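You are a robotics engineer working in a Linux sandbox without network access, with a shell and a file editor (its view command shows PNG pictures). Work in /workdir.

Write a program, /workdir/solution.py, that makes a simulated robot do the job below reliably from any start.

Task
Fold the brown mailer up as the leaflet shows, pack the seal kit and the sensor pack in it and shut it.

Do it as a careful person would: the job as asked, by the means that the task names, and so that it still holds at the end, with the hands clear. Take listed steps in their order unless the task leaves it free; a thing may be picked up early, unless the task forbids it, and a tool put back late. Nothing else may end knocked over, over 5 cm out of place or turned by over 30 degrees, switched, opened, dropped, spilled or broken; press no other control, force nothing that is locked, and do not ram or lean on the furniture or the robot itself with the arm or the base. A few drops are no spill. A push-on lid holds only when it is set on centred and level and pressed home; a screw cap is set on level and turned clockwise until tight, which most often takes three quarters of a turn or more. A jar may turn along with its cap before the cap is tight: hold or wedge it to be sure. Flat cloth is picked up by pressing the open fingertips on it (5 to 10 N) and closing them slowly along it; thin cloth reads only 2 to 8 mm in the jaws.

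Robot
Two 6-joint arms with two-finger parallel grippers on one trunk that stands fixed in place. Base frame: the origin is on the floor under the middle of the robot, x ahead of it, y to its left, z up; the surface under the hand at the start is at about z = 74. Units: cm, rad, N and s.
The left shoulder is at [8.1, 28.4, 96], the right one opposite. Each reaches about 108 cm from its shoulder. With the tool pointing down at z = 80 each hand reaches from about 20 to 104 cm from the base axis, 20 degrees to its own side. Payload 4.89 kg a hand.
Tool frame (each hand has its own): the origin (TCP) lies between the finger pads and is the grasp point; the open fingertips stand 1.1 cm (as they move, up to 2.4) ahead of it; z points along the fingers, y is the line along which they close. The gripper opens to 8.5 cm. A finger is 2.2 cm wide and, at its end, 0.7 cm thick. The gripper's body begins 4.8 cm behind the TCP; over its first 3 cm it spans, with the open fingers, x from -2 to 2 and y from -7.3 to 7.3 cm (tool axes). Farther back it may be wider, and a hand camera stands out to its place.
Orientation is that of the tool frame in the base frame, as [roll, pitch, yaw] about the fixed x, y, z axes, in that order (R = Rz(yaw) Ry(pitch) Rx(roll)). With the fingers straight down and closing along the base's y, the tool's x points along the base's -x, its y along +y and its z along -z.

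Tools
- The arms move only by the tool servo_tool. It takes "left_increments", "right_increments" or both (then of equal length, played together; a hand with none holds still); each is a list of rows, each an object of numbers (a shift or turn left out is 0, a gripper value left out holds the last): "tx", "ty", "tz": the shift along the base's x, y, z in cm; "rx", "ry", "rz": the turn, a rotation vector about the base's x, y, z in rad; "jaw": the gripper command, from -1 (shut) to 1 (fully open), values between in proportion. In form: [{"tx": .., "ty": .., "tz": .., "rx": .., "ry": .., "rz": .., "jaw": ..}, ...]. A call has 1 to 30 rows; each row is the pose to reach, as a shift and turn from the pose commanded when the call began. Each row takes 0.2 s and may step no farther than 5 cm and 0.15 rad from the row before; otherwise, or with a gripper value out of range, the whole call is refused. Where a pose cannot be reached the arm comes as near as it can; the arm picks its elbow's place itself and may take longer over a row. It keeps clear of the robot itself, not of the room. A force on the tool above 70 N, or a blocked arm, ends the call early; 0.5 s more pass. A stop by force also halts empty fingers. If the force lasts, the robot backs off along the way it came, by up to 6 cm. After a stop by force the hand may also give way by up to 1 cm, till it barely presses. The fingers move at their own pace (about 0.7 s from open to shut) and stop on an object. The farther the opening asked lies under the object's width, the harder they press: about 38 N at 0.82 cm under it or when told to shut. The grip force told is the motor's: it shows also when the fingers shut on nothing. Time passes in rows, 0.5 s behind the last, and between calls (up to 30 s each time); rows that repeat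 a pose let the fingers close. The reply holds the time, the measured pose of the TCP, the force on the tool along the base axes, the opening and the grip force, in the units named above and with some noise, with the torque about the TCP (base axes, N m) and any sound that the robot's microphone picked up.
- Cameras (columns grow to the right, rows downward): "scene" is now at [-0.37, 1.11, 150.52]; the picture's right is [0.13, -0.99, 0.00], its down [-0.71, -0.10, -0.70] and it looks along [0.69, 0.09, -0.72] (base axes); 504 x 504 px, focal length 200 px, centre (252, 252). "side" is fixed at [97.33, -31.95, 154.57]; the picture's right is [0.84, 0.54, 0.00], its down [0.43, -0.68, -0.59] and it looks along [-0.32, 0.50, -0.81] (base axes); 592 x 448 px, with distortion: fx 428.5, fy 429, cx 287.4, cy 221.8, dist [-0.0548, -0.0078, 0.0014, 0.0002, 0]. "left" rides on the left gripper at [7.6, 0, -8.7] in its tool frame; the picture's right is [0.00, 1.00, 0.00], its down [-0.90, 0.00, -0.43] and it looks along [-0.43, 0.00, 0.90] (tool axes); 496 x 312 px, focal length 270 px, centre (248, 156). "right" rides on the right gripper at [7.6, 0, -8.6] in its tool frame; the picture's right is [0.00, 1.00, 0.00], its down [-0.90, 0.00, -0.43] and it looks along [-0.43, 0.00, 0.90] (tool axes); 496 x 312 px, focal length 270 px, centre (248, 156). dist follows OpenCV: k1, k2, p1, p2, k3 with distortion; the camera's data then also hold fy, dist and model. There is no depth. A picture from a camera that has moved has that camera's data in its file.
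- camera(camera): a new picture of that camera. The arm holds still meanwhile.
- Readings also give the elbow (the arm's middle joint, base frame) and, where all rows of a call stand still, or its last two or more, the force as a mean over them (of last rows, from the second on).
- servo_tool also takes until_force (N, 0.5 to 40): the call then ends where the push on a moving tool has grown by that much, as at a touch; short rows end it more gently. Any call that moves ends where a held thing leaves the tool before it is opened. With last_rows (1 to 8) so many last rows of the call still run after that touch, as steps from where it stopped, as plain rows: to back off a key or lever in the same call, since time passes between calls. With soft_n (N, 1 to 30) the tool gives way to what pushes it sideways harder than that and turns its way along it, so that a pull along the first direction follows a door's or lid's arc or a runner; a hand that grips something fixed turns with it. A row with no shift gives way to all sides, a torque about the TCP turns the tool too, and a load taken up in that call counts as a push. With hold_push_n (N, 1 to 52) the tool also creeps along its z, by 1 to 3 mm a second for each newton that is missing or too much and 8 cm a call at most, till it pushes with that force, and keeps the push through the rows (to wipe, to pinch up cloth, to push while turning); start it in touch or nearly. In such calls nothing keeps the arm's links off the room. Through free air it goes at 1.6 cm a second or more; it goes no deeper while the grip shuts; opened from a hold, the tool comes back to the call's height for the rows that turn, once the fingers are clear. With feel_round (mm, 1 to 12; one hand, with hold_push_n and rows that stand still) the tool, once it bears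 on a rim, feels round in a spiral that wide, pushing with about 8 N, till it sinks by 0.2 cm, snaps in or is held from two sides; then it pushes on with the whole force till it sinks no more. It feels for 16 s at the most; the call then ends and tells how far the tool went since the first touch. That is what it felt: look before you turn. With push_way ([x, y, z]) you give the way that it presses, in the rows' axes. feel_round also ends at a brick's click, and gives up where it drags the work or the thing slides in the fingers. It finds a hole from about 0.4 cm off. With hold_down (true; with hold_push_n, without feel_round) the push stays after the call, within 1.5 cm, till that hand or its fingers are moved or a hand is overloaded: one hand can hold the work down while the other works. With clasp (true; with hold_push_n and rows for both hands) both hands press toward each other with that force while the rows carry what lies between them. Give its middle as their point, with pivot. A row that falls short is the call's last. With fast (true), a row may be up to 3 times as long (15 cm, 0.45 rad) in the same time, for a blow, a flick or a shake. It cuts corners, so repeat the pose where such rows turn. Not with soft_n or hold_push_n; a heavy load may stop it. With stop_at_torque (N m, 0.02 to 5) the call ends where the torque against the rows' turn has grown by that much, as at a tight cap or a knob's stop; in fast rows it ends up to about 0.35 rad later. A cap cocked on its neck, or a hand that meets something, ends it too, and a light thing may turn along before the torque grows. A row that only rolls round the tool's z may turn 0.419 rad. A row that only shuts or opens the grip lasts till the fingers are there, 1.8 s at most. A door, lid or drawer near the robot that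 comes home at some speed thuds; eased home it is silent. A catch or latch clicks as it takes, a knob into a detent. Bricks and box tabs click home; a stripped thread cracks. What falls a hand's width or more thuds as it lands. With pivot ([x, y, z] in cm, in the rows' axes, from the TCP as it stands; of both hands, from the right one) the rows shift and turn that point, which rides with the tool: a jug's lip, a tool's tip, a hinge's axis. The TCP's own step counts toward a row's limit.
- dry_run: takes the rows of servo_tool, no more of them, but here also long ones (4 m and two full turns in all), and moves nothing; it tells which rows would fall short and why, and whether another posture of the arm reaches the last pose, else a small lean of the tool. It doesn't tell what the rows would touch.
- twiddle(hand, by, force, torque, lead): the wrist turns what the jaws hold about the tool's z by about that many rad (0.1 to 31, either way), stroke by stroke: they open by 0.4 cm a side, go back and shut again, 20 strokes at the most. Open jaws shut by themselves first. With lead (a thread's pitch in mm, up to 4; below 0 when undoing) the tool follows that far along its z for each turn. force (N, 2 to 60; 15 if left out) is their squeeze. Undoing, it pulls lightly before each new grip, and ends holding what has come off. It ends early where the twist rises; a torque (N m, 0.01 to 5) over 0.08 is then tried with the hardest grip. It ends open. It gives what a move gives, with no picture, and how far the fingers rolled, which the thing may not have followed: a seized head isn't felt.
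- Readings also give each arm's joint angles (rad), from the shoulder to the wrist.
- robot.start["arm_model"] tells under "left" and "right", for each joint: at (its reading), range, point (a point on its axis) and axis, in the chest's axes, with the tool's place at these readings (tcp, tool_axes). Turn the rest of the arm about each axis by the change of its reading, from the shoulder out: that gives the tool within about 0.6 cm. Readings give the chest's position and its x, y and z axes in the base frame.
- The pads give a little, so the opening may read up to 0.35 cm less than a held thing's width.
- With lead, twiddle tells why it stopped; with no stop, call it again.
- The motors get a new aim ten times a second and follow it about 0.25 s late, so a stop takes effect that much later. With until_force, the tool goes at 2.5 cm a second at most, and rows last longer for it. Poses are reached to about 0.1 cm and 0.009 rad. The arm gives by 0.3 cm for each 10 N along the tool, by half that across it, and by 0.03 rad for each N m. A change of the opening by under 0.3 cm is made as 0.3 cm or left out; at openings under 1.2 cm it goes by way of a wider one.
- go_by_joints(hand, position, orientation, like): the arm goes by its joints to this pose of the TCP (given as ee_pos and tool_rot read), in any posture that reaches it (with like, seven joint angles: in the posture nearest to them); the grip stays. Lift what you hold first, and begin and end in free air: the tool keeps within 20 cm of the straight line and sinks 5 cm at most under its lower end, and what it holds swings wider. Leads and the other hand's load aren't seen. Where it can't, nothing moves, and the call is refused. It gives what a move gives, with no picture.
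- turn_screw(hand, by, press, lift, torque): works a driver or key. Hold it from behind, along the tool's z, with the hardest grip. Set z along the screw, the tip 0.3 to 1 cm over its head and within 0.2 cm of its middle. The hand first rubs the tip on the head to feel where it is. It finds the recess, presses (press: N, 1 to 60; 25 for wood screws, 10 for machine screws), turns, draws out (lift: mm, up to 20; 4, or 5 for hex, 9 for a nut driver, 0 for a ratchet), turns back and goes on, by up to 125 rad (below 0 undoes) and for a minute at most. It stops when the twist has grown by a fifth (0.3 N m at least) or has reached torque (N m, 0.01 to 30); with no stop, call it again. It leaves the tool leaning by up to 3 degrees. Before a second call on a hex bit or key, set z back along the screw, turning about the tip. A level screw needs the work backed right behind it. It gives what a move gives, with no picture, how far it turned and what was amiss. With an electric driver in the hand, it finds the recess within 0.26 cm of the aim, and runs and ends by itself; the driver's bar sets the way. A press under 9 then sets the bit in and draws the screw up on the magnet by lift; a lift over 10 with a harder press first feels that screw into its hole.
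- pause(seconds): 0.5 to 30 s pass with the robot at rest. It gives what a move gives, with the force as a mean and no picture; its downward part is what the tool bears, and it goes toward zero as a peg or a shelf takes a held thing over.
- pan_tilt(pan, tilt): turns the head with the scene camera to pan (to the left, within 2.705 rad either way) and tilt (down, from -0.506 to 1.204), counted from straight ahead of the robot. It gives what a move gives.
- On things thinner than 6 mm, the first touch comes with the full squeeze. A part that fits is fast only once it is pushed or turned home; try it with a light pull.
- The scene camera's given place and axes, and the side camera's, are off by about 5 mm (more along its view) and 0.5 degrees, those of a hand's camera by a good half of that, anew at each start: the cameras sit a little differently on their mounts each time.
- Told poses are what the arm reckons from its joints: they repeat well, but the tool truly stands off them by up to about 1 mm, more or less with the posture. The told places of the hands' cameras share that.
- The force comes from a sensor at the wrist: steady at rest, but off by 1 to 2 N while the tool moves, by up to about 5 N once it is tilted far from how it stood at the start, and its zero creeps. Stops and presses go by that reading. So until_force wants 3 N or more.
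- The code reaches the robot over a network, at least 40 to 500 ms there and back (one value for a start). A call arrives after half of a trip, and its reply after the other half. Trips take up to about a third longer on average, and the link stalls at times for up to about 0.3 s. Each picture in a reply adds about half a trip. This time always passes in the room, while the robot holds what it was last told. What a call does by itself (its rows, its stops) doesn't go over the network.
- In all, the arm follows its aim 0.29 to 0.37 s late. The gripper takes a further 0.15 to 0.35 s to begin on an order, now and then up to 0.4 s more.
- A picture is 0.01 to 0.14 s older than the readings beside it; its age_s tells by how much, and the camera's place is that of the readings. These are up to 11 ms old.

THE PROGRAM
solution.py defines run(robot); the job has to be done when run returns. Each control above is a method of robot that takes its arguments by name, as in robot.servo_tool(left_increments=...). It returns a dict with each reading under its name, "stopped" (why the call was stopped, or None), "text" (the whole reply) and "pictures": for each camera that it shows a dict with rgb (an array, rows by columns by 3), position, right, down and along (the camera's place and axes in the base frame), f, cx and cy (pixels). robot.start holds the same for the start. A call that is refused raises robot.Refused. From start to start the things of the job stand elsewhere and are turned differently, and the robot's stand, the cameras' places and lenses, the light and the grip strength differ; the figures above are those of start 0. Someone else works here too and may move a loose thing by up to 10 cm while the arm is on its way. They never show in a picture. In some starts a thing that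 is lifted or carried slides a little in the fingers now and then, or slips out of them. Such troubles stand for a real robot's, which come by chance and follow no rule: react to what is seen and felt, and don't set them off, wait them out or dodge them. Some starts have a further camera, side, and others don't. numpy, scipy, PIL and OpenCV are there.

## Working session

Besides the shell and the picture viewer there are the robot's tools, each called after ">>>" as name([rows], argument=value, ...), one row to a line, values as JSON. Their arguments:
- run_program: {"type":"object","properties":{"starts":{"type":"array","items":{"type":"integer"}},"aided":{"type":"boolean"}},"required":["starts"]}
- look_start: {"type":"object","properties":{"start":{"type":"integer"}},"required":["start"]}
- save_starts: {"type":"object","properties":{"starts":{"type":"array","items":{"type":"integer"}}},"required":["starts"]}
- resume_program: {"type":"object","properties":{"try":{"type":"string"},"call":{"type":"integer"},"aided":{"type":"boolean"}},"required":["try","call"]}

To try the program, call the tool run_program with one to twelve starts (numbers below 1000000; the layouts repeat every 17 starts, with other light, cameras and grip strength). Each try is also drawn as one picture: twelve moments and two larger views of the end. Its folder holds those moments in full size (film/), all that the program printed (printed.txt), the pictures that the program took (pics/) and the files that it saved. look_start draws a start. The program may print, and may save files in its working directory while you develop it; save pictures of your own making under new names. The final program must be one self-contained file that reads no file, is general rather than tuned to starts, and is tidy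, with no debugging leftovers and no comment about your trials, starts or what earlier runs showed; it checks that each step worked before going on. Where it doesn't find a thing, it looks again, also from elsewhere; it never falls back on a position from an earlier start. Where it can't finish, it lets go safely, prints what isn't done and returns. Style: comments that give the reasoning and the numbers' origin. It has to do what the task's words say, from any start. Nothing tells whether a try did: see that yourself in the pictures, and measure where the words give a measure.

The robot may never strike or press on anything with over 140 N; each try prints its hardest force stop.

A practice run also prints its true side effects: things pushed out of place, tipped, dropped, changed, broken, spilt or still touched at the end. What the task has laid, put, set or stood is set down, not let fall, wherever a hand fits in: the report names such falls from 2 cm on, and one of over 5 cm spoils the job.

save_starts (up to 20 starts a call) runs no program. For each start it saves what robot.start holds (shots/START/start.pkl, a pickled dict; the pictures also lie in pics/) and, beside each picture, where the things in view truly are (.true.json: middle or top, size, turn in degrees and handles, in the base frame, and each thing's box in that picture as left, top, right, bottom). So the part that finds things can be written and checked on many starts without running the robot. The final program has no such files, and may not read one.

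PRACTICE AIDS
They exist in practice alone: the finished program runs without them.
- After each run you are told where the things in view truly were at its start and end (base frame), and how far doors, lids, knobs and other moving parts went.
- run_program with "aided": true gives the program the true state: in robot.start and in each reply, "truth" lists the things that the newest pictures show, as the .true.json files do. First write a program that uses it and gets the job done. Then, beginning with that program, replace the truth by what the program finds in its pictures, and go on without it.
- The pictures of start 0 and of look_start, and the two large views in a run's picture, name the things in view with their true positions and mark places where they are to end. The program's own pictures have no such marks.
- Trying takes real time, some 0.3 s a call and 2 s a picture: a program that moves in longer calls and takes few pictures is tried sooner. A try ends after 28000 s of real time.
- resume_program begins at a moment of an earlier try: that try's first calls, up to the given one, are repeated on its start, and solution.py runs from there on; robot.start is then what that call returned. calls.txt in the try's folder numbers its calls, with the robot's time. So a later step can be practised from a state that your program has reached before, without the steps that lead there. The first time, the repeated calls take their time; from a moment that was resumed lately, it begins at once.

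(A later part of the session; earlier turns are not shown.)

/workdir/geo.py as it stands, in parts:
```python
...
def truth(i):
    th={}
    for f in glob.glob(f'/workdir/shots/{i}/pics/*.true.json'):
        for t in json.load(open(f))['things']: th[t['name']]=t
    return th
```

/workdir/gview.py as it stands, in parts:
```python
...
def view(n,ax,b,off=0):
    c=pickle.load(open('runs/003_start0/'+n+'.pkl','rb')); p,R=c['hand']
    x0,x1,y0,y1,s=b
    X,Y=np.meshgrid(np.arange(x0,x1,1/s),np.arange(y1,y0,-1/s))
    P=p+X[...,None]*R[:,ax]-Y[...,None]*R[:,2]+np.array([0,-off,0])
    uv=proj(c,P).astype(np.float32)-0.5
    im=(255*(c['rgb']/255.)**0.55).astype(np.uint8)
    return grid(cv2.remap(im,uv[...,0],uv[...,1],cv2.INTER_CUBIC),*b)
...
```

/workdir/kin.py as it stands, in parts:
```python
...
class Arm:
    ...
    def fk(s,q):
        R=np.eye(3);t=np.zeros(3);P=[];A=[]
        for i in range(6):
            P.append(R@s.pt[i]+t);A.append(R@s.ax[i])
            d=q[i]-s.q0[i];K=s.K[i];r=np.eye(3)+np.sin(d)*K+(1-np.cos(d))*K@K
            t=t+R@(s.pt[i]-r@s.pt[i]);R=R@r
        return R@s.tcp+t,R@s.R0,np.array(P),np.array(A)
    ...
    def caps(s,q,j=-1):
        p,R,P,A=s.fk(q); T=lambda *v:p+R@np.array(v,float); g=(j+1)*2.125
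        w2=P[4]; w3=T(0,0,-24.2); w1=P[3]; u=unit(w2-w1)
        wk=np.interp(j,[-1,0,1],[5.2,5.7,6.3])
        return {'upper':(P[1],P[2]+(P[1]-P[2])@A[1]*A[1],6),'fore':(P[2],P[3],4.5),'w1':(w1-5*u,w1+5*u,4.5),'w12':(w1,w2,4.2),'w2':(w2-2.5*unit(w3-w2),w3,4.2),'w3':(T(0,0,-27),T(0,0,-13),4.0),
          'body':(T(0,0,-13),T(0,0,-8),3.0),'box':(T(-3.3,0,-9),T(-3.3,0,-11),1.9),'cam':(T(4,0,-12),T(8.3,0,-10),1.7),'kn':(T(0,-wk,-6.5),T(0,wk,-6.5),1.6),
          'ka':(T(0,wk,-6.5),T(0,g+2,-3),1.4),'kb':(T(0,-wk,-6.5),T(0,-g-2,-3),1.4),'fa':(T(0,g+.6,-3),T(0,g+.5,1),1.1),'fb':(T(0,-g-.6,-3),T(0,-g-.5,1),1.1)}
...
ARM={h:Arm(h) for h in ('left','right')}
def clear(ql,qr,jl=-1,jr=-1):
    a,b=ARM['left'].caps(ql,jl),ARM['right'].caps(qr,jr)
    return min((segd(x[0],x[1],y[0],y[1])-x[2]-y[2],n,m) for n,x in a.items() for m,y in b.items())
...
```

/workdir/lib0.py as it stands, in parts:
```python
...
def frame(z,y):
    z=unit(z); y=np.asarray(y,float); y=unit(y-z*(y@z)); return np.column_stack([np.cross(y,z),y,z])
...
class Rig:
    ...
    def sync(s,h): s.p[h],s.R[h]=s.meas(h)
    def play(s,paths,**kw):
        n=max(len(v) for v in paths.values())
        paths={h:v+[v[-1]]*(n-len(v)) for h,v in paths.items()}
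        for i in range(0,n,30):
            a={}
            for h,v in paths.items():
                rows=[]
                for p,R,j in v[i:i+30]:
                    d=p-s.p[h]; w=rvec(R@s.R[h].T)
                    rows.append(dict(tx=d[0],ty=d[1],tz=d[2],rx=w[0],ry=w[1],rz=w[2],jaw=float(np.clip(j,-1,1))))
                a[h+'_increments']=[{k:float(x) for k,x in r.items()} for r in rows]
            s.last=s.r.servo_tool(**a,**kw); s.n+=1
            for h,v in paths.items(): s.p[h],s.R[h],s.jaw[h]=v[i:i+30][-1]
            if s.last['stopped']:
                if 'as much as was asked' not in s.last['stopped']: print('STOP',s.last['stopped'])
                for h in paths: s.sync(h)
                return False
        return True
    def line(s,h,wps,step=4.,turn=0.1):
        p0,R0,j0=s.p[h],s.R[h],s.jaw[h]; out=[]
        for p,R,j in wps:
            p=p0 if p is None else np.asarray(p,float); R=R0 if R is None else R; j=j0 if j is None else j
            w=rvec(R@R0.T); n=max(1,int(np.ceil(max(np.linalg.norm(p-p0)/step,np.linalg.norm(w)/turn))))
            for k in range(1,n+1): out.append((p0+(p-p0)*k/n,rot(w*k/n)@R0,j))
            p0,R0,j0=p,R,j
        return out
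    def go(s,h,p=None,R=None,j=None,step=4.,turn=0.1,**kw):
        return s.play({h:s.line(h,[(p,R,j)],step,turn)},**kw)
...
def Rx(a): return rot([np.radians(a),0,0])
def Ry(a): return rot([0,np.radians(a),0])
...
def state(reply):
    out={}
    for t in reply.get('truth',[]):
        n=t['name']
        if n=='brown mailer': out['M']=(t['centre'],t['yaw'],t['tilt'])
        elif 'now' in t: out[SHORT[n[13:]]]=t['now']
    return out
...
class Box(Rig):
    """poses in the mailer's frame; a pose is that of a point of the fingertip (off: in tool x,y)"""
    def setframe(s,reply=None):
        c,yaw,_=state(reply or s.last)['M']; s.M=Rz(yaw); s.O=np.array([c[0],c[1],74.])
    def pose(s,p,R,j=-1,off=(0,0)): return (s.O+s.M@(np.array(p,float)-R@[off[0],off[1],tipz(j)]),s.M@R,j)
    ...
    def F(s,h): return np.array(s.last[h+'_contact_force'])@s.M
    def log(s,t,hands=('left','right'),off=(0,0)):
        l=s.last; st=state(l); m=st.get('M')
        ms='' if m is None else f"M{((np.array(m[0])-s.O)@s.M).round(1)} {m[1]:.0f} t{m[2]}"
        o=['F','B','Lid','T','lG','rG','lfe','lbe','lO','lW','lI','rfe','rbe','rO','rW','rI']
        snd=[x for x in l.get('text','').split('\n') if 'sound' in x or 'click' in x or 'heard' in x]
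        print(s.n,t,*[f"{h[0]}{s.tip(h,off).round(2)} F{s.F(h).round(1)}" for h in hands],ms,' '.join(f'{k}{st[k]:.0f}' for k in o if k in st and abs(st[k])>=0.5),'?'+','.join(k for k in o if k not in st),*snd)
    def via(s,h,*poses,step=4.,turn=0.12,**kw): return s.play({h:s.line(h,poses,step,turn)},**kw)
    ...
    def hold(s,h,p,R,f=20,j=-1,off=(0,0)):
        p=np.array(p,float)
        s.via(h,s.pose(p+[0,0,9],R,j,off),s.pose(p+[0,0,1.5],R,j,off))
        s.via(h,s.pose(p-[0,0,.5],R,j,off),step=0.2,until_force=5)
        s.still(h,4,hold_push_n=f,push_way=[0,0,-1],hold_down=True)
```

>>> run_program(starts=[2])

```text
start 2: the program ran to its end; ended at 198 s after 56 calls; force stops 1, the hardest at 74 N; side effects: none; picture: runs/012_start2/film.png
truly, at the start (base frame, cm): brown mailer middle [78.4, -1.3, 74.1], turned -69.0 degrees; seal kit middle [81.7, 33.3, 74.8], turned 139.0 degrees; brown mailer inside top [78.8, -1.1, 74.3], turned -69.0 degrees; sensor pack middle [77.5, -25.6, 74.8], turned 5.0 degrees; brown mailer left inner wall middle [72.1, 15.3, 74.1], turned to 0.0 degrees (shut 90.0, open 0.0); brown mailer left wall top middle [73.2, 12.5, 74.1], turned to 0.0 degrees (shut 90.0, open 0.0); brown mailer left outer wall middle [74.3, 9.6, 74.1], turned to -0.0 degrees (shut 90.0, open 0.0); brown mailer left front ear middle [67.3, 6.0, 74.1], turned to -0.0 degrees (shut 90.0, open 0.0); brown mailer right front ear middle [75.0, -14.1, 74.1], turned to -0.0 degrees (shut 90.0, open 0.0); brown mailer left back ear middle [81.9, 11.6, 74.1], turned to 0.0 degrees (shut 90.0, open 0.0); brown mailer front wall middle [71.0, -4.1, 74.1], turned to 0.0 degrees (shut 90.0, open 0.0); brown mailer left lid wing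 middle [89.8, 13.5, 74.1], turned to 0.0 degrees (shut 90.0, open 0.0); brown mailer right wall top middle [83.7, -15.0, 74.1], turned to 0.0 degrees (shut 90.0, open 0.0); brown mailer right inner wall middle [84.8, -17.8, 74.1], turned to 0.0 degrees (shut 90.0, open 0.0); brown mailer right outer wall middle [82.6, -12.1, 74.1], turned to -0.0 degrees (shut 90.0, open 0.0)
truly, at the end (base frame, cm): brown mailer middle [78.4, -1.3, 74.1], turned -69.0 degrees; seal kit middle [81.7, 33.3, 74.8], turned 139.0 degrees; brown mailer inside top [78.8, -1.1, 74.3], turned -69.0 degrees; sensor pack middle [77.5, -25.6, 74.8], turned 5.0 degrees; brown mailer left inner wall middle [72.1, 15.3, 74.1], turned to 0.0 degrees (shut 90.0, open 0.0); brown mailer left front ear middle [67.3, 6.0, 74.1], turned to -0.0 degrees (shut 90.0, open 0.0); brown mailer left wall top middle [73.2, 12.5, 74.1], turned to 0.0 degrees (shut 90.0, open 0.0); brown mailer right front ear middle [75.0, -14.1, 74.1], turned to -0.0 degrees (shut 90.0, open 0.0); brown mailer left outer wall middle [74.3, 9.6, 74.1], turned to -0.0 degrees (shut 90.0, open 0.0); brown mailer front wall middle [71.0, -4.1, 74.1], turned to 0.0 degrees (shut 90.0, open 0.0); brown mailer left back ear middle [81.9, 11.6, 74.1], turned to 0.0 degrees (shut 90.0, open 0.0); brown mailer right outer wall middle [82.6, -12.1, 74.1], turned to -0.0 degrees (shut 90.0, open 0.0); brown mailer right wall top middle [83.7, -15.0, 74.1], turned to 0.0 degrees (shut 90.0, open 0.0); brown mailer right inner wall middle [84.8, -17.8, 74.1], turned to 0.0 degrees (shut 90.0, open 0.0); brown mailer left lid wing middle [89.8, 13.5, 74.1], turned to 0.0 degrees (shut 90.0, open 0.0); brown mailer back wall middle [85.9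, 1.6, 74.1], turned to -0.0 degrees (shut 90.0, open 0.0)
truly, parts that move: brown mailer left inner wall turns from 90 (shut) to 0 (open) degrees: 0 at the start, 0 to 0 on the way, 0 at the end; brown mailer left wall top turns from 90 (shut) to 0 (open) degrees: 0 at the start, 0 to 0 on the way, 0 at the end; brown mailer left outer wall turns from 90 (shut) to 0 (open) degrees: -0 at the start, -0 to -0 on the way, -0 at the end; brown mailer left front ear turns from 90 (shut) to 0 (open) degrees: -0 at the start, -0 to -0 on the way, -0 at the end; brown mailer right front ear turns from 90 (shut) to 0 (open) degrees: -0 at the start, -0 to -0 on the way, -0 at the end; brown mailer left back ear turns from 90 (shut) to 0 (open) degrees: 0 at the start, 0 to 0 on the way, 0 at the end; brown mailer front wall turns from 90 (shut) to 0 (open) degrees: 0 at the start, 0 to 0 on the way, 0 at the end; brown mailer left lid wing turns from 90 (shut) to 0 (open) degrees: 0 at the start, 0 to 0 on the way, 0 at the end
STOP stopped in row 9 (right hand): the force on the tool passed its limit at 74 N (the readings are from after the stop) (hand on the other arm); the commanded pose is now the measured one
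```

```bash
cd /workdir; python3 -c "
from kin import *
for ql,qr,j,why,st in pickle.load(open('runs/012_start2/meet.pkl','rb')):
    ql=np.array(ql)[IDX];qr=np.array(qr)[IDX]
    d=clear(ql,qr,j,j); print(round(d[0],1),d[1:],j,np.round(ARM['right'].fk(qr)[0]-ARM['left'].fk(ql)[0],1),[w[:70] for w in why],(st or '')[:40])
"
```

```text
0.4 ('cam', 'body') 0 [ -1.1 -10.    0.7] ['row 9 (row 9: the arm would meet the other arm; short by 0.4 cm and 0.'] 
-0.5 ('box', 'kn') 0 [-0.9 -8.9 -0.3] ['row 9 (row 9: the arm would meet the other arm; short by 0.7 cm and 0.'] 
-1.2 ('body', 'kn') 1 [-1.  -8.4 -0. ] ['row 9 (row 9: the arm would meet the other arm; short by 0.6 cm and 0.'] 
0.6 ('cam', 'cam') -1 [  0.2 -15.8  -0.1] ['row 9 (row 9: the arm would meet the other arm; short by 1.2 cm and 0.'] stopped in row 9 (right hand): the force
0.3 ('cam', 'w3') 1 [ 0.9 -9.8  0.1] ['row 9 (row 9: the arm would meet the other arm; short by 0.6 cm and 0.'] 
-1.0 ('fb', 'fb') 0 [-1.9 -0.3 -0.2] [] 
-1.0 ('fb', 'fa') 1 [ 1.3 -1.2  0.8] [] 
0.1 ('kn', 'kn') -1 [ 1.9 -4.9 -0.4] ['row 15 (row 15: the arm would meet the other arm; short by 0.5 cm and '] 
0.3 ('fb', 'fa') 0 [ 2.6 -0.   0.2] [] 
-1.4 ('cam', 'cam') 1 [ 1.5 -7.2 -0.2] ['row 14 (row 14: the arm would meet the other arm; short by 0.7 cm and '] 
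-0.3 ('fb', 'fb') 0 [-1.4 -0.4 -0.1] [] 
0.5 ('fb', 'fa') -1 [ 0.7 -4.4  0.1] [] 
-1.7 ('fb', 'kb') 1 [ 1.9 -1.3 -0.8] [] 
-0.1 ('fb', 'fa') -1 [ 1.5 -3.8  0.3] [] 
```

```bash
cd /workdir; python3 - <<'EOF'
s=open('kin.py').read()
s=s.replace("'fore':(P[2]","'elb':(P[2],P[2]+1.35*((P[1]-P[2])@A[1])*A[1],6.5),'fore':(P[2]")
open('kin.py','w').write(s)
s=open('lib0.py').read()
s=s.replace("""            if s.last['stopped']:
""","""            short=[k+': '+v for k,v in s.last.items() if 'out of reach' in k]
            if short:
                print('SHORT',short)
                for h in paths: s.sync(h)
                return False
            if s.last['stopped'] and 'held thing' in s.last['stopped']:
                k=int(s.last['stopped'].split('row ')[1].split()[0])
                for h in paths: s.sync(h)
                print('(left the tool)')
                rest={h:s.line(h,v[i+k-1:],4.,0.12) for h,v in paths.items()}
                return s.play(rest,**kw)
            if s.last['stopped']:
""")
open('lib0.py','w').write(s)
EOF
cat lib0.py > solution.py; cat >> solution.py <<'EOF'
def run(robot):
    g=Box(robot); g.setframe(); g.jaw['left']=0.6
    D=frame([0,0,-1],[-1,0,0])
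    g.go('left',g.p['left']+[0,0,3]); g.hold('left',[-4,2.5,0.3],Ry(-35)@D,25); g.log('hold')
    h='right'; j=-1
    A=(-1.1,0)
    def Q(t,r=4.3):
        a=np.interp(t,[50,110,180],[45,35,10]); t=np.radians(t)
        return g.pose([4,-5.25-r*np.cos(t)-0.14*np.sin(t),0.14+r*np.sin(t)-0.14*np.cos(t)],Rx(a)@D,j,A)
    g.via(h,Q(40))
    for a in (135,150,160,170,178):
        g.via(h,*[Q(t) for t in np.linspace(50,a,14)],step=0.9); g.log(f'to {a}',[h],A)
        if g.F(h)[2]>30: a=999
        g.via(h,*[Q(t) for t in np.linspace(min(a,180),50,14)],step=0.9); g.log(f'back',[h],A)
        if a==999: break
    def U(t,r=4.3):
        t=np.radians(t)
        return g.pose([4,-5.25-r*np.cos(t)+0.14*np.sin(t),0.14+r*np.sin(t)+0.14*np.cos(t)],Rx(-10)@D,j,(1.1,0))
    g.via(h,g.pose([4,-9,8],D),g.pose([4,-2,8],D))
    for a in (45,20,1):
        g.via(h,*[U(t) for t in np.linspace(105,a,14)],step=0.9); g.log(f'rev {a}',[h],A)
        g.via(h,*[U(t) for t in np.linspace(a,105,14)],step=0.9); g.log(f'back',[h],A)
EOF
```

```text
(no output)
```

>>> resume_program(try="008_start3", call=27, aided=true)

```text
start 3: the program ran to its end; ended at 159 s after 23 calls; force stops 0; side effects: spares box is still touched; picture: runs/013_start3/film.png
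truly, at the start (base frame, cm): brown mailer middle [62.1, -1.8, 74.1], turned -99.0 degrees; seal kit middle [66.8, 29.9, 74.8], turned -10.0 degrees; brown mailer inside top [62.5, -1.9, 74.3], turned -99.0 degrees; sensor pack middle [63.5, -27.0, 74.8], turned -110.0 degrees; brown mailer right inner wall middle [59.4, -19.3, 74.1], turned to 0.0 degrees (shut 90.0, open 0.0); brown mailer right wall top middle [59.9, -16.3, 74.1], turned to 0.0 degrees (shut 90.0, open 0.0); brown mailer right front ear middle [52.7, -11.3, 74.1], turned to -0.0 degrees (shut 90.0, open 0.0); brown mailer right outer wall middle [60.3, -13.3, 74.1], turned to -0.0 degrees (shut 90.0, open 0.0); brown mailer left inner wall middle [64.8, 15.7, 74.1], turned to 0.0 degrees (shut 90.0, open 0.0); brown mailer left wall top middle [64.3, 12.7, 74.1], turned to 0.0 degrees (shut 90.0, open 0.0); brown mailer right back ear middle [68.2, -13.7, 74.1], turned to 0.0 degrees (shut 90.0, open 0.0); brown mailer left front ear middle [56.0, 10.0, 74.1], turned to -0.0 degrees (shut 90.0, open 0.0); brown mailer left outer wall middle [63.8, 9.7, 74.1], turned to -0.0 degrees (shut 90.0, open 0.0); brown mailer front wall middle [54.2, -0.6, 74.1], turned to 0.0 degrees (shut 90.0, open 0.0); brown mailer right lid wing middle [76.4, -13.8, 74.1], turned to 0.0 degrees (shut 90.0, open 0.0); brown mailer left back ear middle [71.5, 7.6, 74.1], turned to 0.0 degrees (shut 90.0, open 0.0)
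truly, at the end (base frame, cm): brown mailer middle [62.4, -1.9, 74.1], turned -99.0 degrees; seal kit middle [66.8, 29.9, 74.8], turned -10.0 degrees; brown mailer inside top [62.8, -1.9, 74.3], turned -99.0 degrees; sensor pack middle [63.9, -27.4, 74.8], turned -117.0 degrees; brown mailer left outer wall middle [64.2, 9.6, 74.2], turned to 0.6 degrees (shut 90.0, open 0.0); brown mailer left back ear middle [71.8, 7.6, 74.2], turned to 0.6 degrees (shut 90.0, open 0.0); brown mailer back wall middle [70.3, -3.1, 74.2], turned to 0.1 degrees (shut 90.0, open 0.0); brown mailer front wall middle [54.9, -0.7, 75.5], turned to 30.2 degrees (shut 90.0, open 0.0); brown mailer left wall top middle [64.6, 12.7, 74.2], turned to -0.0 degrees (shut 90.0, open 0.0); brown mailer right front ear middle [53.3, -11.4, 75.4], turned to -3.0 degrees (shut 90.0, open 0.0); brown mailer right outer wall middle [60.6, -13.3, 74.2], turned to 0.7 degrees (shut 90.0, open 0.0); brown mailer left front ear middle [56.6, 9.9, 75.4], turned to -3.0 degrees (shut 90.0, open 0.0); brown mailer right wall top middle [60.2, -16.4, 74.2], turned to 0.1 degrees (shut 90.0, open 0.0); brown mailer left inner wall middle [65.1, 15.6, 74.2], turned to -0.0 degrees (shut 90.0, open 0.0); brown mailer right back ear middle [68.5, -13.7, 74.2], turned to 0.3 degrees (shut 90.0, open 0.0); brown mailer left lid wing middle [79.6, 5.3, 74.2], turned to 0.0 degrees (shut 90.0, open 0.0)
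truly, parts that move: brown mailer right inner wall turns from 90 (shut) to 0 (open) degrees: 0 at the start, 0 to 0 on the way, 0 at the end; brown mailer right wall top turns from 90 (shut) to 0 (open) degrees: 0 at the start, 0 to 0.1 on the way, 0.1 at the end; brown mailer right front ear turns from 90 (shut) to 0 (open) degrees: -0 at the start, -77 to -0 on the way, -3 at the end; brown mailer right outer wall turns from 90 (shut) to 0 (open) degrees: -0 at the start, -0 to 0.8 on the way, 0.7 at the end; brown mailer left inner wall turns from 90 (shut) to 0 (open) degrees: 0 at the start, 0 to 0 on the way, -0 at the end; brown mailer left wall top turns from 90 (shut) to 0 (open) degrees: 0 at the start, 0 to 0 on the way, -0 at the end; brown mailer right back ear turns from 90 (shut) to 0 (open) degrees: 0 at the start, 0 to 0.3 on the way, 0.3 at the end; brown mailer left front ear turns from 90 (shut) to 0 (open) degrees: -0 at the start, -77 to -0 on the way, -3 at the end
(left the tool)
5 hold l[-4.02  2.41  0.43] F[ 1.  -5.  23.9] r[ -0.06 -10.48   0.82] F[ 0.6 -0.7  2.2] M[ 0.  -0.1  0.1] -99 t0 F53 lO1 rO1 ?T,rG,rW,rI
7 to 135 r[ 4.02 -2.41  3.5 ] F[ 1.5 -3.3  2.2] M[0.  0.  0.1] -98 t0 F131 ?T,rG,rbe,rI
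8 back r[ 4.03 -8.17  3.39] F[ 0.6 -0.7  1.9] M[0.  0.  0.1] -98 t0 F68 ?T,rG,rbe,rI
9 to 150 r[ 3.98 -1.87  2.89] F[ 0.4 -8.5  8.4] M[-0.   0.1  0.1] -98 t0 F141 lfe-11 rfe-11 ?Lid,T,rG,rI
10 back r[ 4.06 -8.17  3.41] F[ 1.2 -0.5  1.1] M[-0.   0.1  0.1] -98 t0 F75 lfe-1 rfe-1 ?T,rG,rbe,rI
11 to 160 r[ 3.96 -1.57  2.58] F[  0.6 -12.5  15.2] M[-0.   0.2  0.1] -97 t0 F146 lfe-22 rfe-22 ?Lid,T,rG,rI
12 back r[ 4.   -8.18  3.42] F[ 0.9 -0.9  1.9] M[-0.   0.2  0.1] -97 t0 F81 lfe-11 rfe-11 ?T,rG,rbe,rI
13 to 170 r[ 3.94 -1.36  2.16] F[  1.9 -10.9  22.2] M[0.1 0.2 0.1] -97 t0 F152 lfe-42 lbe1 lO0 rfe-42 ?Lid,T,rG,rI
14 back r[ 4.03 -8.21  3.45] F[ 0.6 -0.8  1.6] M[0.1 0.2 0.1] -97 t0 F86 lfe-32 lbe1 lO0 rfe-32 ?T,rG,rbe,rI
15 to 178 r[ 3.92 -1.15  1.51] F[ 1.9 -9.3 20.3] M[0.1 0.2 0.1] -97 t0 F161 lfe-77 lbe1 lO0 rfe-77 ?Lid,T,rG,rI
16 back r[ 4.01 -8.18  3.44] F[ 0.4 -0.6  1.9] M[0.1 0.2 0.1] -97 t0 F90 lfe-38 lbe1 lO0 rfe-38 ?T,rG,rbe,rI
18 rev 45 r[ 4.   -6.13  3.04] F[-0.2  0.6  0.4] M[ 0.  -0.2  0.1] -99 t0 F47 lfe-6 lbe1 lO1 rfe-6 rO1 ?T,rG,rbe,rI
19 back r[ 4.01 -1.98  3.97] F[ 0.2 -1.5 -0.3] M[ 0.  -0.2  0.1] -99 t0 F72 lfe-19 lbe1 lO1 rfe-19 rO1 ?Lid,T,rG,rI
20 rev 20 r[ 4.04 -7.2   1.52] F[-0.2 -0.5  1.8] M[ 0.  -0.2  0.1] -99 t0 F23 lfe-2 lbe1 lO1 rfe-2 rO1 ?T,rG,rbe,rI
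21 back r[ 3.98 -1.98  3.96] F[ 0.  -1.3 -0.3] M[ 0.  -0.2  0.1] -99 t0 F53 lfe-8 lbe1 lO1 rfe-8 rO1 ?Lid,T,rG,rI
22 rev 1 r[ 4.   -7.48  0.26] F[ 1.2 -2.5  4.9] M[ 0.  -0.2  0.1] -99 t0 lbe1 lO1 rO1 ?T,rG,rbe,rI
23 back r[ 4.02 -1.97  4.  ] F[ 0.9 -1.3 -0.2] M[ 0.  -0.2  0.1] -99 t0 F30 lfe-3 lbe1 lO1 rfe-3 rO1 ?Lid,T,rG,rI
```

```bash
cd /workdir; cat lib0.py > solution.py; cat >> solution.py <<'EOF'
def run(robot):
    g=Box(robot); g.setframe(); g.jaw['left']=0.6
    D=frame([0,0,-1],[-1,0,0])
    g.go('left',g.p['left']+[0,0,3]); g.hold('left',[-4,2.5,0.3],Ry(-35)@D,25); g.log('hold')
    h='right'; j=-1
    A=(-1.1,0)
    def Q(t,r=4.3):
        a=np.interp(t,[50,110,180],[45,35,10]); t=np.radians(t)
        return g.pose([4,-5.25-r*np.cos(t)-0.14*np.sin(t),0.14+r*np.sin(t)-0.14*np.cos(t)],Rx(a)@D,j,A)
    g.via(h,Q(40))
    S=lambda: state(g.last)['F']
    for a,w in ((110,0),(110,0),(110,0),(110,0),(110,30),(110,90),(135,0),(135,0),(135,0),(135,30),(135,0)):
        g.via(h,*[Q(t) for t in np.linspace(50,a,8)],step=1.5); s=S(); f=g.F(h)
        for k in range(w//30): g.last=robot.pause(seconds=30)
        f2=g.F(h)
        g.via(h,*[Q(t) for t in np.linspace(a,50,8)],step=1.5); print(a,w,s,'->',S(),f.round(1),f2.round(1))
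EOF
```

```text
(no output)
```

>>> resume_program(try="008_start3", call=27, aided=true)

```text
start 3: the program ran to its end; ended at 305 s after 33 calls; force stops 0; side effects: spares box is still touched; picture: runs/014_start3/film.png
truly, at the start (base frame, cm): brown mailer middle [62.1, -1.8, 74.1], turned -99.0 degrees; seal kit middle [66.8, 29.9, 74.8], turned -10.0 degrees; brown mailer inside top [62.5, -1.9, 74.3], turned -99.0 degrees; sensor pack middle [63.5, -27.0, 74.8], turned -110.0 degrees; brown mailer right inner wall middle [59.4, -19.3, 74.1], turned to 0.0 degrees (shut 90.0, open 0.0); brown mailer right wall top middle [59.9, -16.3, 74.1], turned to 0.0 degrees (shut 90.0, open 0.0); brown mailer right front ear middle [52.7, -11.3, 74.1], turned to -0.0 degrees (shut 90.0, open 0.0); brown mailer right outer wall middle [60.3, -13.3, 74.1], turned to -0.0 degrees (shut 90.0, open 0.0); brown mailer left inner wall middle [64.8, 15.7, 74.1], turned to 0.0 degrees (shut 90.0, open 0.0); brown mailer left wall top middle [64.3, 12.7, 74.1], turned to 0.0 degrees (shut 90.0, open 0.0); brown mailer right back ear middle [68.2, -13.7, 74.1], turned to 0.0 degrees (shut 90.0, open 0.0); brown mailer left front ear middle [56.0, 10.0, 74.1], turned to -0.0 degrees (shut 90.0, open 0.0); brown mailer left outer wall middle [63.8, 9.7, 74.1], turned to -0.0 degrees (shut 90.0, open 0.0); brown mailer front wall middle [54.2, -0.6, 74.1], turned to 0.0 degrees (shut 90.0, open 0.0); brown mailer right lid wing middle [76.4, -13.8, 74.1], turned to 0.0 degrees (shut 90.0, open 0.0); brown mailer left back ear middle [71.5, 7.6, 74.1], turned to 0.0 degrees (shut 90.0, open 0.0)
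truly, at the end (base frame, cm): brown mailer middle [62.8, -2.0, 74.1], turned -98.0 degrees; seal kit middle [66.8, 29.9, 74.8], turned -10.0 degrees; brown mailer inside top [63.2, -2.0, 74.3], turned -98.0 degrees; sensor pack middle [63.9, -27.3, 74.8], turned -116.0 degrees; brown mailer front wall middle [57.0, -1.2, 76.8], turned to 77.1 degrees (shut 90.0, open 0.0); brown mailer left outer wall middle [64.3, 9.5, 74.2], turned to 0.3 degrees (shut 90.0, open 0.0); brown mailer left back ear middle [72.0, 7.7, 74.2], turned to 0.3 degrees (shut 90.0, open 0.0); brown mailer back wall middle [70.8, -3.0, 74.2], turned to 0.0 degrees (shut 90.0, open 0.0); brown mailer right front ear middle [55.6, -11.9, 76.7], turned to -0.1 degrees (shut 90.0, open 0.0); brown mailer left wall top middle [64.7, 12.6, 74.2], turned to -0.0 degrees (shut 90.0, open 0.0); brown mailer left front ear middle [58.4, 9.5, 76.7], turned to -0.0 degrees (shut 90.0, open 0.0); brown mailer left inner wall middle [65.1, 15.6, 74.2], turned to -0.0 degrees (shut 90.0, open 0.0); brown mailer right outer wall middle [61.3, -13.5, 74.2], turned to 0.4 degrees (shut 90.0, open 0.0); brown mailer left lid wing middle [79.9, 5.6, 74.2], turned to -0.0 degrees (shut 90.0, open 0.0); brown mailer lid middle [78.5, -4.0, 74.2], turned to -0.0 degrees (shut 90.0, open 0.0); brown mailer right wall top middle [60.9, -16.5, 74.2], turned to 0.0 degrees (shut 90.0, open 0.0)
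truly, parts that move: brown mailer right inner wall turns from 90 (shut) to 0 (open) degrees: 0 at the start, 0 to 0 on the way, 0 at the end; brown mailer right wall top turns from 90 (shut) to 0 (open) degrees: 0 at the start, 0 to 0 on the way, 0 at the end; brown mailer right front ear turns from 90 (shut) to 0 (open) degrees: -0 at the start, -0.1 to -0 on the way, -0.1 at the end; brown mailer right outer wall turns from 90 (shut) to 0 (open) degrees: -0 at the start, -0 to 0.8 on the way, 0.4 at the end; brown mailer left inner wall turns from 90 (shut) to 0 (open) degrees: 0 at the start, 0 to 0 on the way, -0 at the end; brown mailer left wall top turns from 90 (shut) to 0 (open) degrees: 0 at the start, 0 to 0 on the way, -0 at the end; brown mailer right back ear turns from 90 (shut) to 0 (open) degrees: 0 at the start, 0 to 0.3 on the way, 0.3 at the end; brown mailer left front ear turns from 90 (shut) to 0 (open) degrees: -0 at the start, -0 to -0 on the way, -0 at the end
(left the tool)
5 hold l[-4.02  2.41  0.43] F[ 1.  -5.  23.9] r[ -0.06 -10.48   0.82] F[ 0.6 -0.7  2.2] M[ 0.  -0.1  0.1] -99 t0 F53 lO1 rO1 ?T,rG,rW,rI
110 0 106.4 -> 56.5 [ 0.7 -5.   0. ] [ 0.7 -5.   0. ]
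110 0 106.6 -> 58.6 [ 0.4 -4.4  1.2] [ 0.4 -4.4  1.2]
110 0 105.8 -> 59.6 [ 0.1 -4.4  0.8] [ 0.1 -4.4  0.8]
110 0 106.3 -> 60.4 [-0.3 -4.9  1.1] [-0.3 -4.9  1.1]
110 30 106.1 -> 61.8 [-0.1 -4.2  1.3] [-0.1 -3.2  2.3]
110 90 105.5 -> 61.8 [ 0.1 -3.9  0.8] [ 0.9 -2.8  2. ]
135 0 128.9 -> 68.0 [-1.2 -3.5  2.7] [-1.2 -3.5  2.7]
135 0 129.8 -> 71.1 [-1.4 -4.5  2.4] [-1.4 -4.5  2.4]
135 0 128.8 -> 72.7 [-0.7 -3.8  2.1] [-0.7 -3.8  2.1]
135 30 129.6 -> 77.1 [-0.5 -3.4  3.2] [-0.6 -2.4  3.2]
135 0 128.9 -> 77.1 [-1.2 -3.   2.3] [-1.2 -3.   2.3]
```

```bash
mkdir -p /workdir/src; cd /workdir
cat > src/a_motion.py <<'EOF'
import cv2
import numpy as np
from scipy.spatial.transform import Rotation

HANDS = ("left", "right")
X, Y, Z = np.eye(3)
TABLE = 74.0        # the top's height, as given
CARD = 0.28         # the board's thickness
PAD_HALF = 1.1      # half a finger's width
PAD_THICK = 0.7     # a finger's thickness at its end


class Trouble(Exception):
    """A step failed in a way that another attempt will not cure."""


def vec(*v):
    return np.array(v, float)


def unit(v):
    v = np.asarray(v, float)
    return v / np.linalg.norm(v)


def rot(axis, deg):
    return Rotation.from_rotvec(unit(axis) * np.radians(deg)).as_matrix()


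def rotvec(R):
    return Rotation.from_matrix(R).as_rotvec()


def wrap(deg):
    return (deg + 180.0) % 360.0 - 180.0


def heading(deg):
    return vec(np.cos(np.radians(deg)), np.sin(np.radians(deg)), 0)


def tool(camera, lean=X, deg=0.0):
    """Fingers down with the hand camera toward `camera`, then the wrist leant toward `lean`."""
    x = unit(camera)
    return rot(np.cross(Z, lean), deg) @ np.column_stack([x, np.cross(-Z, x), -Z])


def tip_ahead(gap):
    """How far the fingertips stand ahead of the TCP: they swing on links as they close."""
    return float(np.interp(gap, [0, 2.1, 4.3, 6.4, 8.5], [2.4, 2.37, 2.15, 1.75, 1.1]))


def split_turn(R):
    """An orientation as a lean (rotation vector) after a spin (deg) from 'camera toward the robot'."""
    axis = np.cross(-Z, R[:, 2])
    lean = axis / max(np.linalg.norm(axis), 1e-9) * np.arccos(np.clip(-R[2, 2], -1, 1))
    x = Rotation.from_rotvec(-lean).apply(R[:, 0])
    return lean, np.degrees(np.arctan2(-x[1], -x[0]))


def join_turn(lean, spin):
    return Rotation.from_rotvec(lean).as_matrix() @ tool(-heading(spin))


class Frame:
    """A frame lying on the table. It turns fingertip poses into TCP poses (position, axes, gap)."""

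    def __init__(self, x=0.0, y=0.0, yaw=0.0):
        self.origin, self.yaw, self.R = vec(x, y, TABLE), yaw, rot(Z, yaw)

    def world(self, p):
        return self.origin + np.asarray(p, float) @ self.R.T

    def local(self, p):
        return (np.asarray(p, float) - self.origin) @ self.R

    def pose(self, p, R, gap=0.0, at=(0.0, 0.0)):
        """The pose that puts the point `at` (tool x, y) of the fingertips' end plane on p."""
        return self.world(p - R @ vec(*at, tip_ahead(gap))), self.R @ R, gap


class Arms:
    """Both arms, commanded by absolute poses."""

    def __init__(self, robot):
        self.robot = robot
        self.reply = robot.start
        self.aim = {h: (*self.measured(h), self.gap(h)) for h in HANDS}

    def measured(self, hand):
        return (np.array(self.reply[hand + "_ee_pos"], float),
                Rotation.from_euler("xyz", self.reply[hand + "_tool_rot"]).as_matrix())

    def gap(self, hand):
        return float(np.clip(self.reply[hand + "_finger_gap"], 0, 8.5))

    def force(self, hand):
        return np.array(self.reply.get(hand + "_mean force", self.reply[hand + "_contact_force"]), float)

    def tip(self, hand, at=(0.0, 0.0)):
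        p, R = self.measured(hand)
        return p + R @ vec(*at, tip_ahead(self.gap(hand)))

    def rows(self, hand, poses, step, turn):
        """Poses joined by straight lines, in rows of at most `step` cm and `turn` rad."""
        p0, R0, gap0 = self.aim[hand]
        out = []
        for p, R, gap in poses:
            w = rotvec(R @ R0.T)
            n = int(max(1, np.ceil(np.linalg.norm(p - p0) / step), np.ceil(np.linalg.norm(w) / turn)))
            for f in np.arange(1, n + 1) / n:
                out.append((p0 + f * (p - p0), Rotation.from_rotvec(f * w).as_matrix() @ R0, gap))
            p0, R0, gap0 = p, R, gap
        return out

    def increments(self, hand, rows):
        p0, R0, _ = self.aim[hand]
        keys = ("tx", "ty", "tz", "rx", "ry", "rz", "jaw")
        return [dict(zip(keys, map(float, [*(p - p0), *rotvec(R @ R0.T), np.clip(gap / 4.25 - 1, -1, 1)])))
                for p, R, gap in rows]

    def move(self, hand, *poses, step=4.0, turn=0.12, **options):
        return self.move_both({hand: poses}, step, turn, **options)

    def move_both(self, paths, step=4.0, turn=0.12, **options):
        """Runs the paths. Returns None, 'touch' (until_force was met), 'short' or 'stopped'."""
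        todo = {h: self.rows(h, poses, step, turn) for h, poses in paths.items()}
        for _ in range(60):
            n = min(30, max(len(rows) for rows in todo.values()))
            now = {h: (rows + rows[-1:] * n)[:n] for h, rows in todo.items()}
            self.reply = self.robot.servo_tool(
                **{h + "_increments": self.increments(h, rows) for h, rows in now.items()}, **options)
            why = self.reply["stopped"] or ""
            short = any("out of reach" in key for key in self.reply)
            exact = not (why or short or "hold_push_n" in options)
            for h, rows in now.items():
                self.aim[h] = rows[-1] if exact else (*self.measured(h), rows[-1][2])
            if "held thing" in why and not options:
                # Card that lay against both fingers counts as held, so its leaving ends a call.
                n = int(why.split("row ")[1].split()[0].strip(":,")) - 1
                todo = {h: self.rows(h, rows[n:] or rows[-1:], step, turn) for h, rows in todo.items()}
                continue
            if why:
                return "touch" if "as much as was asked" in why else "stopped"
            if short:
                return "short"
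            if all(len(rows) <= n for rows in todo.values()):
                return None
            todo = {h: rows[n:] or rows[-1:] for h, rows in todo.items()}
        return "stopped"

    def shifted(self, hand, by, gap=None):
        p, R, now = self.aim[hand]
        return p + by, R, now if gap is None else gap

    def stay(self, hand, rows=3, gap=None, **options):
        return self.move(hand, *[self.shifted(hand, 0, gap)] * rows, **options)

    def wait(self, seconds):
        self.reply = self.robot.pause(seconds=seconds)

    def route(self, hand, goal, height):
        """Up to `height`, across, and down. The spin never passes the last joint's end stop."""
        (p0, R0, gap0), (p1, R1, gap1) = self.aim[hand], goal
        a, b = vec(*p0[:2], max(p0[2], height)), vec(*p1[:2], max(p1[2], height))
        (lean0, spin0), (lean1, spin1) = split_turn(R0), split_turn(R1)
        n = int(1 + (abs(spin1 - spin0) + np.degrees(np.linalg.norm(lean1 - lean0))) // 20)
        across = [(a + f * (b - a), join_turn(lean0 + f * (lean1 - lean0), spin0 + f * (spin1 - spin0)), gap1)
                  for f in np.arange(1, n + 1) / n]
        return [(a, R0, gap0)] + across + [goal]

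    def travel(self, hand, goal, height=TABLE + 14):
        if self.move(hand, *self.route(hand, goal, height)):
            raise Trouble(f"the {hand} hand could not get to its place")

    def rest_pose(self, hand):
        return vec(52, 34 if hand == "left" else -34, TABLE + 30), tool(-X), self.aim[hand][2]

    def rest(self, *hands, height=TABLE + 14):
        """Out of the way of the other hand and of the head camera's view."""
        self.move_both({h: self.route(h, self.rest_pose(h), height) for h in hands})

    def touch(self, hand, way, force=3.0, step=0.1):
        """Creeps along `way` (cm, base axes) till it touches; tells whether it did."""
        return self.move(hand, self.shifted(hand, way), step=step, until_force=force) == "touch"

    def press(self, hand, force, keep=True):
        """From just above the card, presses down on it and, with keep, goes on pressing."""
        if not self.touch(hand, -2.0 * Z, 4.0, 0.15):
            raise Trouble("there was nothing to press on")
        self.stay(hand, 5, hold_push_n=force, push_way=[0, 0, -1], hold_down=keep)
EOF
cat > src/d_fold.py <<'EOF'

# The blank, in the mailer's frame: x along its length, y toward the lid, origin mid-base.
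HALF_X, HALF_Y, WALL = 8.8, 5.25, 5.45
LID, FLAP = 10.2, 4.85


class Job:
    def __init__(self, robot):
        self.arms = Arms(robot)

    def slide(self, hand, box, goal, at):
        """Drags the mailer to `goal` under two fingertips that press on it about the point `at`."""
        arms = self.arms
        turn = wrap(goal.yaw - box.yaw)
        # Spend the wrist's range evenly on both sides of its middle.
        R = box.R.T @ tool(-heading(-turn / 2))
        arms.travel(hand, box.pose(at + 1.5 * Z, R, 7.0))
        arms.press(hand, 14, keep=False)
        p0, R0, gap = arms.aim[hand]
        shift = goal.world(at) - box.world(at)
        path = [(p0 + shift * min(1, 2 * f), rot(Z, turn * max(0, 2 * f - 1)) @ R0, gap) for f in np.arange(1, 9) / 8]
        arms.move(hand, *path, step=0.8, turn=0.06, hold_push_n=14, push_way=[0, 0, -1])
        arms.move(hand, arms.shifted(hand, 3 * Z), step=1)

    def hold(self, hand, box, p, R, gap, force=40):
        """Pins the card down at p."""
        low = abs(R[2, 0]) * PAD_HALF + abs(R[2, 1]) * (gap / 2 + PAD_THICK)
        self.arms.travel(hand, box.pose(p + (low + 1.2) * Z, R, gap))
        self.arms.press(hand, force)

    def get_under(self, hand, box, edge, out, length, gap, push):
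        """Gets both fingertips under the free edge of a flat panel."""
        arms = self.arms
        along = np.cross(Z, out)
        span = gap + 2 * PAD_THICK
        first, second = (-PAD_HALF, -span / 2), (-PAD_HALF, span / 2)
        lift = 1.0
        roll = np.degrees(np.arcsin((lift - 0.2) / span))
        skew = np.degrees(np.arctan(0.35 / span))

        def pose(at, ahead, z, lean, yaw, roll):
            R = rot(Z, yaw) @ rot(along, lean) @ rot(out, roll) @ tool(out)
            return box.pose(edge - at[1] * along - ahead * out + z * Z, R, gap, at)

        def ahead(at):
            return float((edge - box.local(arms.tip(hand, at))) @ out)

        inward = box.R @ -out
        pushing = dict(hold_push_n=push, push_way=list(inward))
        arms.travel(hand, pose(first, -1.0, 0.6, 0, skew, 0))
        arms.touch(hand, -1.2 * Z)
        z = box.local(arms.tip(hand, first))[2]
        LOG("table", hand, box, first)
        arms.move(hand, pose(first, -1.0, z - 0.03, 0, skew, 0))
        arms.touch(hand, 2.0 * inward, 3.0)
        LOG("edge", hand, box, first)
        arms.stay(hand, 4, **pushing)
        LOG("push", hand, box, first)
        a = ahead(first)
        arms.move(hand, pose(first, a, z + lift, 0, skew, roll), step=0.12, turn=0.04, **pushing)
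        LOG("lift", hand, box, first)
        a = ahead(first)
        arms.move(hand, pose(first, a, z + lift, 0, 0, roll), pose(second, a, z + 0.2, 0, -skew, roll), turn=0.03)
        LOG("second", hand, box, second)
        low = lambda lean: z + 0.15 + 2 * PAD_HALF * np.sin(np.radians(lean))
        arms.move(hand, pose(second, a + 0.3, low(15), 15, -skew, roll / 2), pose(second, a + 0.7, low(30), 30, -skew / 2, 0),
                  pose(second, a + 1.1, low(42), 42, 0, 0), turn=0.06)
        LOG("ramp", hand, box, second)

    def raise_front(self, box):
        arms, hand = self.arms, "right"
        self.hold("left", box, vec(0, 1.0, CARD), tool(Y, Y, 30), 6.0)
        LOG("hold", "left", box)
        self.get_under(hand, box, vec(0, -HALF_Y - WALL, 0), -Y, WALL, 4.3, 9)
        arc = lambda deg: self.on_arc(box, vec(0, -HALF_Y, CARD / 2), -Y, deg, 4.4, np.interp(deg, [50, 140], [42, 25]), 4.3)
        arms.move(hand, *[arc(d) for d in range(25, 131, 7)], step=0.6)
        LOG("130", hand, box)
        for d in (137, 143, 149):
            arms.move(hand, arc(d), step=0.2)
            LOG(d, hand, box)
        arms.wait(20)
        arms.move(hand, *[arc(d) for d in range(140, 59, -10)], step=0.8)
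        LOG("back", hand, box)
        arms.rest(*HANDS)

    @staticmethod
    def on_arc(box, hinge, out, deg, radius, lean, gap):
        """The fingers' leading corner on the outer face of a panel that stands at `deg`."""
        a = np.radians(deg)
        up, normal = np.cos(a) * out + np.sin(a) * Z, np.sin(a) * out - np.cos(a) * Z
        return box.pose(hinge + radius * up + CARD / 2 * normal, tool(out, out, lean), gap, (-PAD_HALF, 0))

    def raise_back(self, box):
        arms, hand = self.arms, "left"
        self.hold("right", box, vec(-11.5, -1.6, CARD), tool(-X, -X, 35), 3.6, 45)
        LOG("hold", "right", box)
        reach = WALL + LID + FLAP
        x = -2.0
        self.get_under(hand, box, vec(x, HALF_Y + reach, 0), Y, reach, 4.3, 5)

        def arc(deg):
            radius = np.interp(deg, [45, 85], [reach - 1.8, 4.4])
            lean = np.interp(deg, [10, 45, 60, 125], [42, 60, 60, 5])
            return self.on_arc(box, vec(x, HALF_Y, CARD / 2), Y, deg, radius, lean, 4.3)
        for lo, hi in ((8, 45), (45, 85), (85, 130)):
            arms.move(hand, *[arc(d) for d in np.arange(lo, hi + 1, 5)], step=1.0)
            LOG(hi, hand, box)
        for d in (137, 143, 149):
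            arms.move(hand, arc(d), step=0.2)
            LOG(d, hand, box)
        arms.wait(20)
        arms.move(hand, *[arc(d) for d in range(140, 84, -10)], step=0.8)
        arms.move(hand, arms.shifted(hand, box.R @ (8 * Y)))
        LOG("back", hand, box)
        arms.rest(*HANDS)
EOF
cat > src/dev.py <<'EOF'

import pickle
np.set_printoptions(suppress=True,linewidth=200)
SHORT={'front wall':'F','back wall':'B','lid':'Lid','tuck flap':'T'}
for a_,b_ in (('left','l'),('right','r')):
    SHORT.update({a_+' front ear':b_+'fe',a_+' back ear':b_+'be',a_+' outer wall':b_+'O',a_+' wall top':b_+'W',a_+' inner wall':b_+'I',a_+' lid wing':b_+'G'})
ORDER=['F','B','Lid','T','lG','rG','lfe','lbe','lO','lW','lI','rfe','rbe','rO','rW','rI']
class Spy:
    def __init__(s,robot): s.r=robot; s.start=robot.start; s.Refused=robot.Refused; s.n=0; s.last=robot.start; s.truth={}; s.fresh=set(); s.note(robot.start); s.joints=[]
    def note(s,r):
        if 'truth' in r:
            s.fresh=set()
            for t in r['truth']:
                k=SHORT.get(t['name'][13:],t['name']); s.truth[k]=t; s.fresh.add(k)
    def __getattr__(s,name):
        def f(**kw):
            r=getattr(s.r,name)(**kw)
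            if name=='dry_run': return r
            s.n+=1; s.note(r)
            if 'left_ee_pos' in r:
                s.last=r; s.joints.append((s.n,r['left_joint angles'],r['right_joint angles'],r['left_finger_gap'],r['right_finger_gap']))
            if r.get('stopped') and 'as much as' not in r['stopped'] and 'held thing' not in r['stopped']: print(s.n,'STOP',r['stopped'][:130])
            for k,v in r.items():
                if 'out of reach' in k: print(s.n,'SHORT',k[:5],v[:110])
                if 'sound' in k or 'heard' in k or 'micro' in k: print(s.n,k,v)
            return r
        return f
SPY=None; JOB=None
def true_box():
    t=SPY.truth['brown mailer']; m=Frame(t['centre'][0],t['centre'][1],t['yaw'])
    # the told yaw is whole degrees: refine it from the hinges' places
    loc={'lO':(-8.8,0),'rO':(8.8,0),'F':(0,-5.25),'B':(0,5.25)}
    num=den=0
    for k,p in loc.items():
        if k in SPY.fresh:
            q=m.local(SPY.truth[k]['pivot'])[:2]; num+=p[0]*q[1]-p[1]*q[0]; den+=p[0]**2+p[1]**2
    if den: m=Frame(*m.origin[:2],m.yaw+np.clip(np.degrees(num/den),-.5,.5))
    return m
def LOG(tag,hand=None,box=None,at=(0,0)):
    s=f'{SPY.n} {tag}'
    if hand:
        a=JOB.arms; s+=f" {hand[0]}{box.local(a.tip(hand,at)).round(2)} F{(np.array(a.reply[hand+'_contact_force'])@box.R).round(1)}"
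    T=SPY.truth
    if 'brown mailer' in T:
        t=T['brown mailer']
        s+=f" M{box.local(t['centre'])[:2].round(1)} {wrap(t['yaw']-box.yaw):.0f}" if box else f" M{t['centre']} {t['yaw']}"
        if t['tilt']: s+=f" tilt{t['tilt']}"
        s+=' '+' '.join(f"{k}{T[k]['now']:.0f}"+('' if k in SPY.fresh else '?') for k in ORDER if k in T and abs(T[k]['now'])>=1.5)
    print(s)
def run(robot):
    global SPY,JOB
    SPY=Spy(robot); JOB=Job(SPY)
    try: trial(JOB)
    finally: pickle.dump(SPY.joints,open('joints.pkl','wb'))
EOF
cat > build.py <<'EOF'
import sys,glob
parts=sorted(glob.glob('/workdir/src/[a-z]_*.py'))
s=''.join(open(p).read() for p in parts)
if len(sys.argv)>1: s+=open('/workdir/src/dev.py').read()+open(sys.argv[1]).read()
open('/workdir/solution.py','w').write(s)
compile(s,'solution.py','exec')
EOF
cat > t.py <<'EOF'
def trial(job):
    a=job.arms; edge=44.5
    a.rest(*HANDS)
    for k in range(2):
        box=true_box(); goal=Frame(edge+17,-4,0)
        if abs(wrap(box.yaw))<2: break
        job.slide('right',box,goal,vec(0,4,CARD)); LOG('slid','right',goal)
    a.rest('right')
    job.raise_front(true_box()); LOG('front done')
    job.raise_back(true_box()); LOG('back done')
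EOF
python3 build.py t.py
```

```text
(no output)
```

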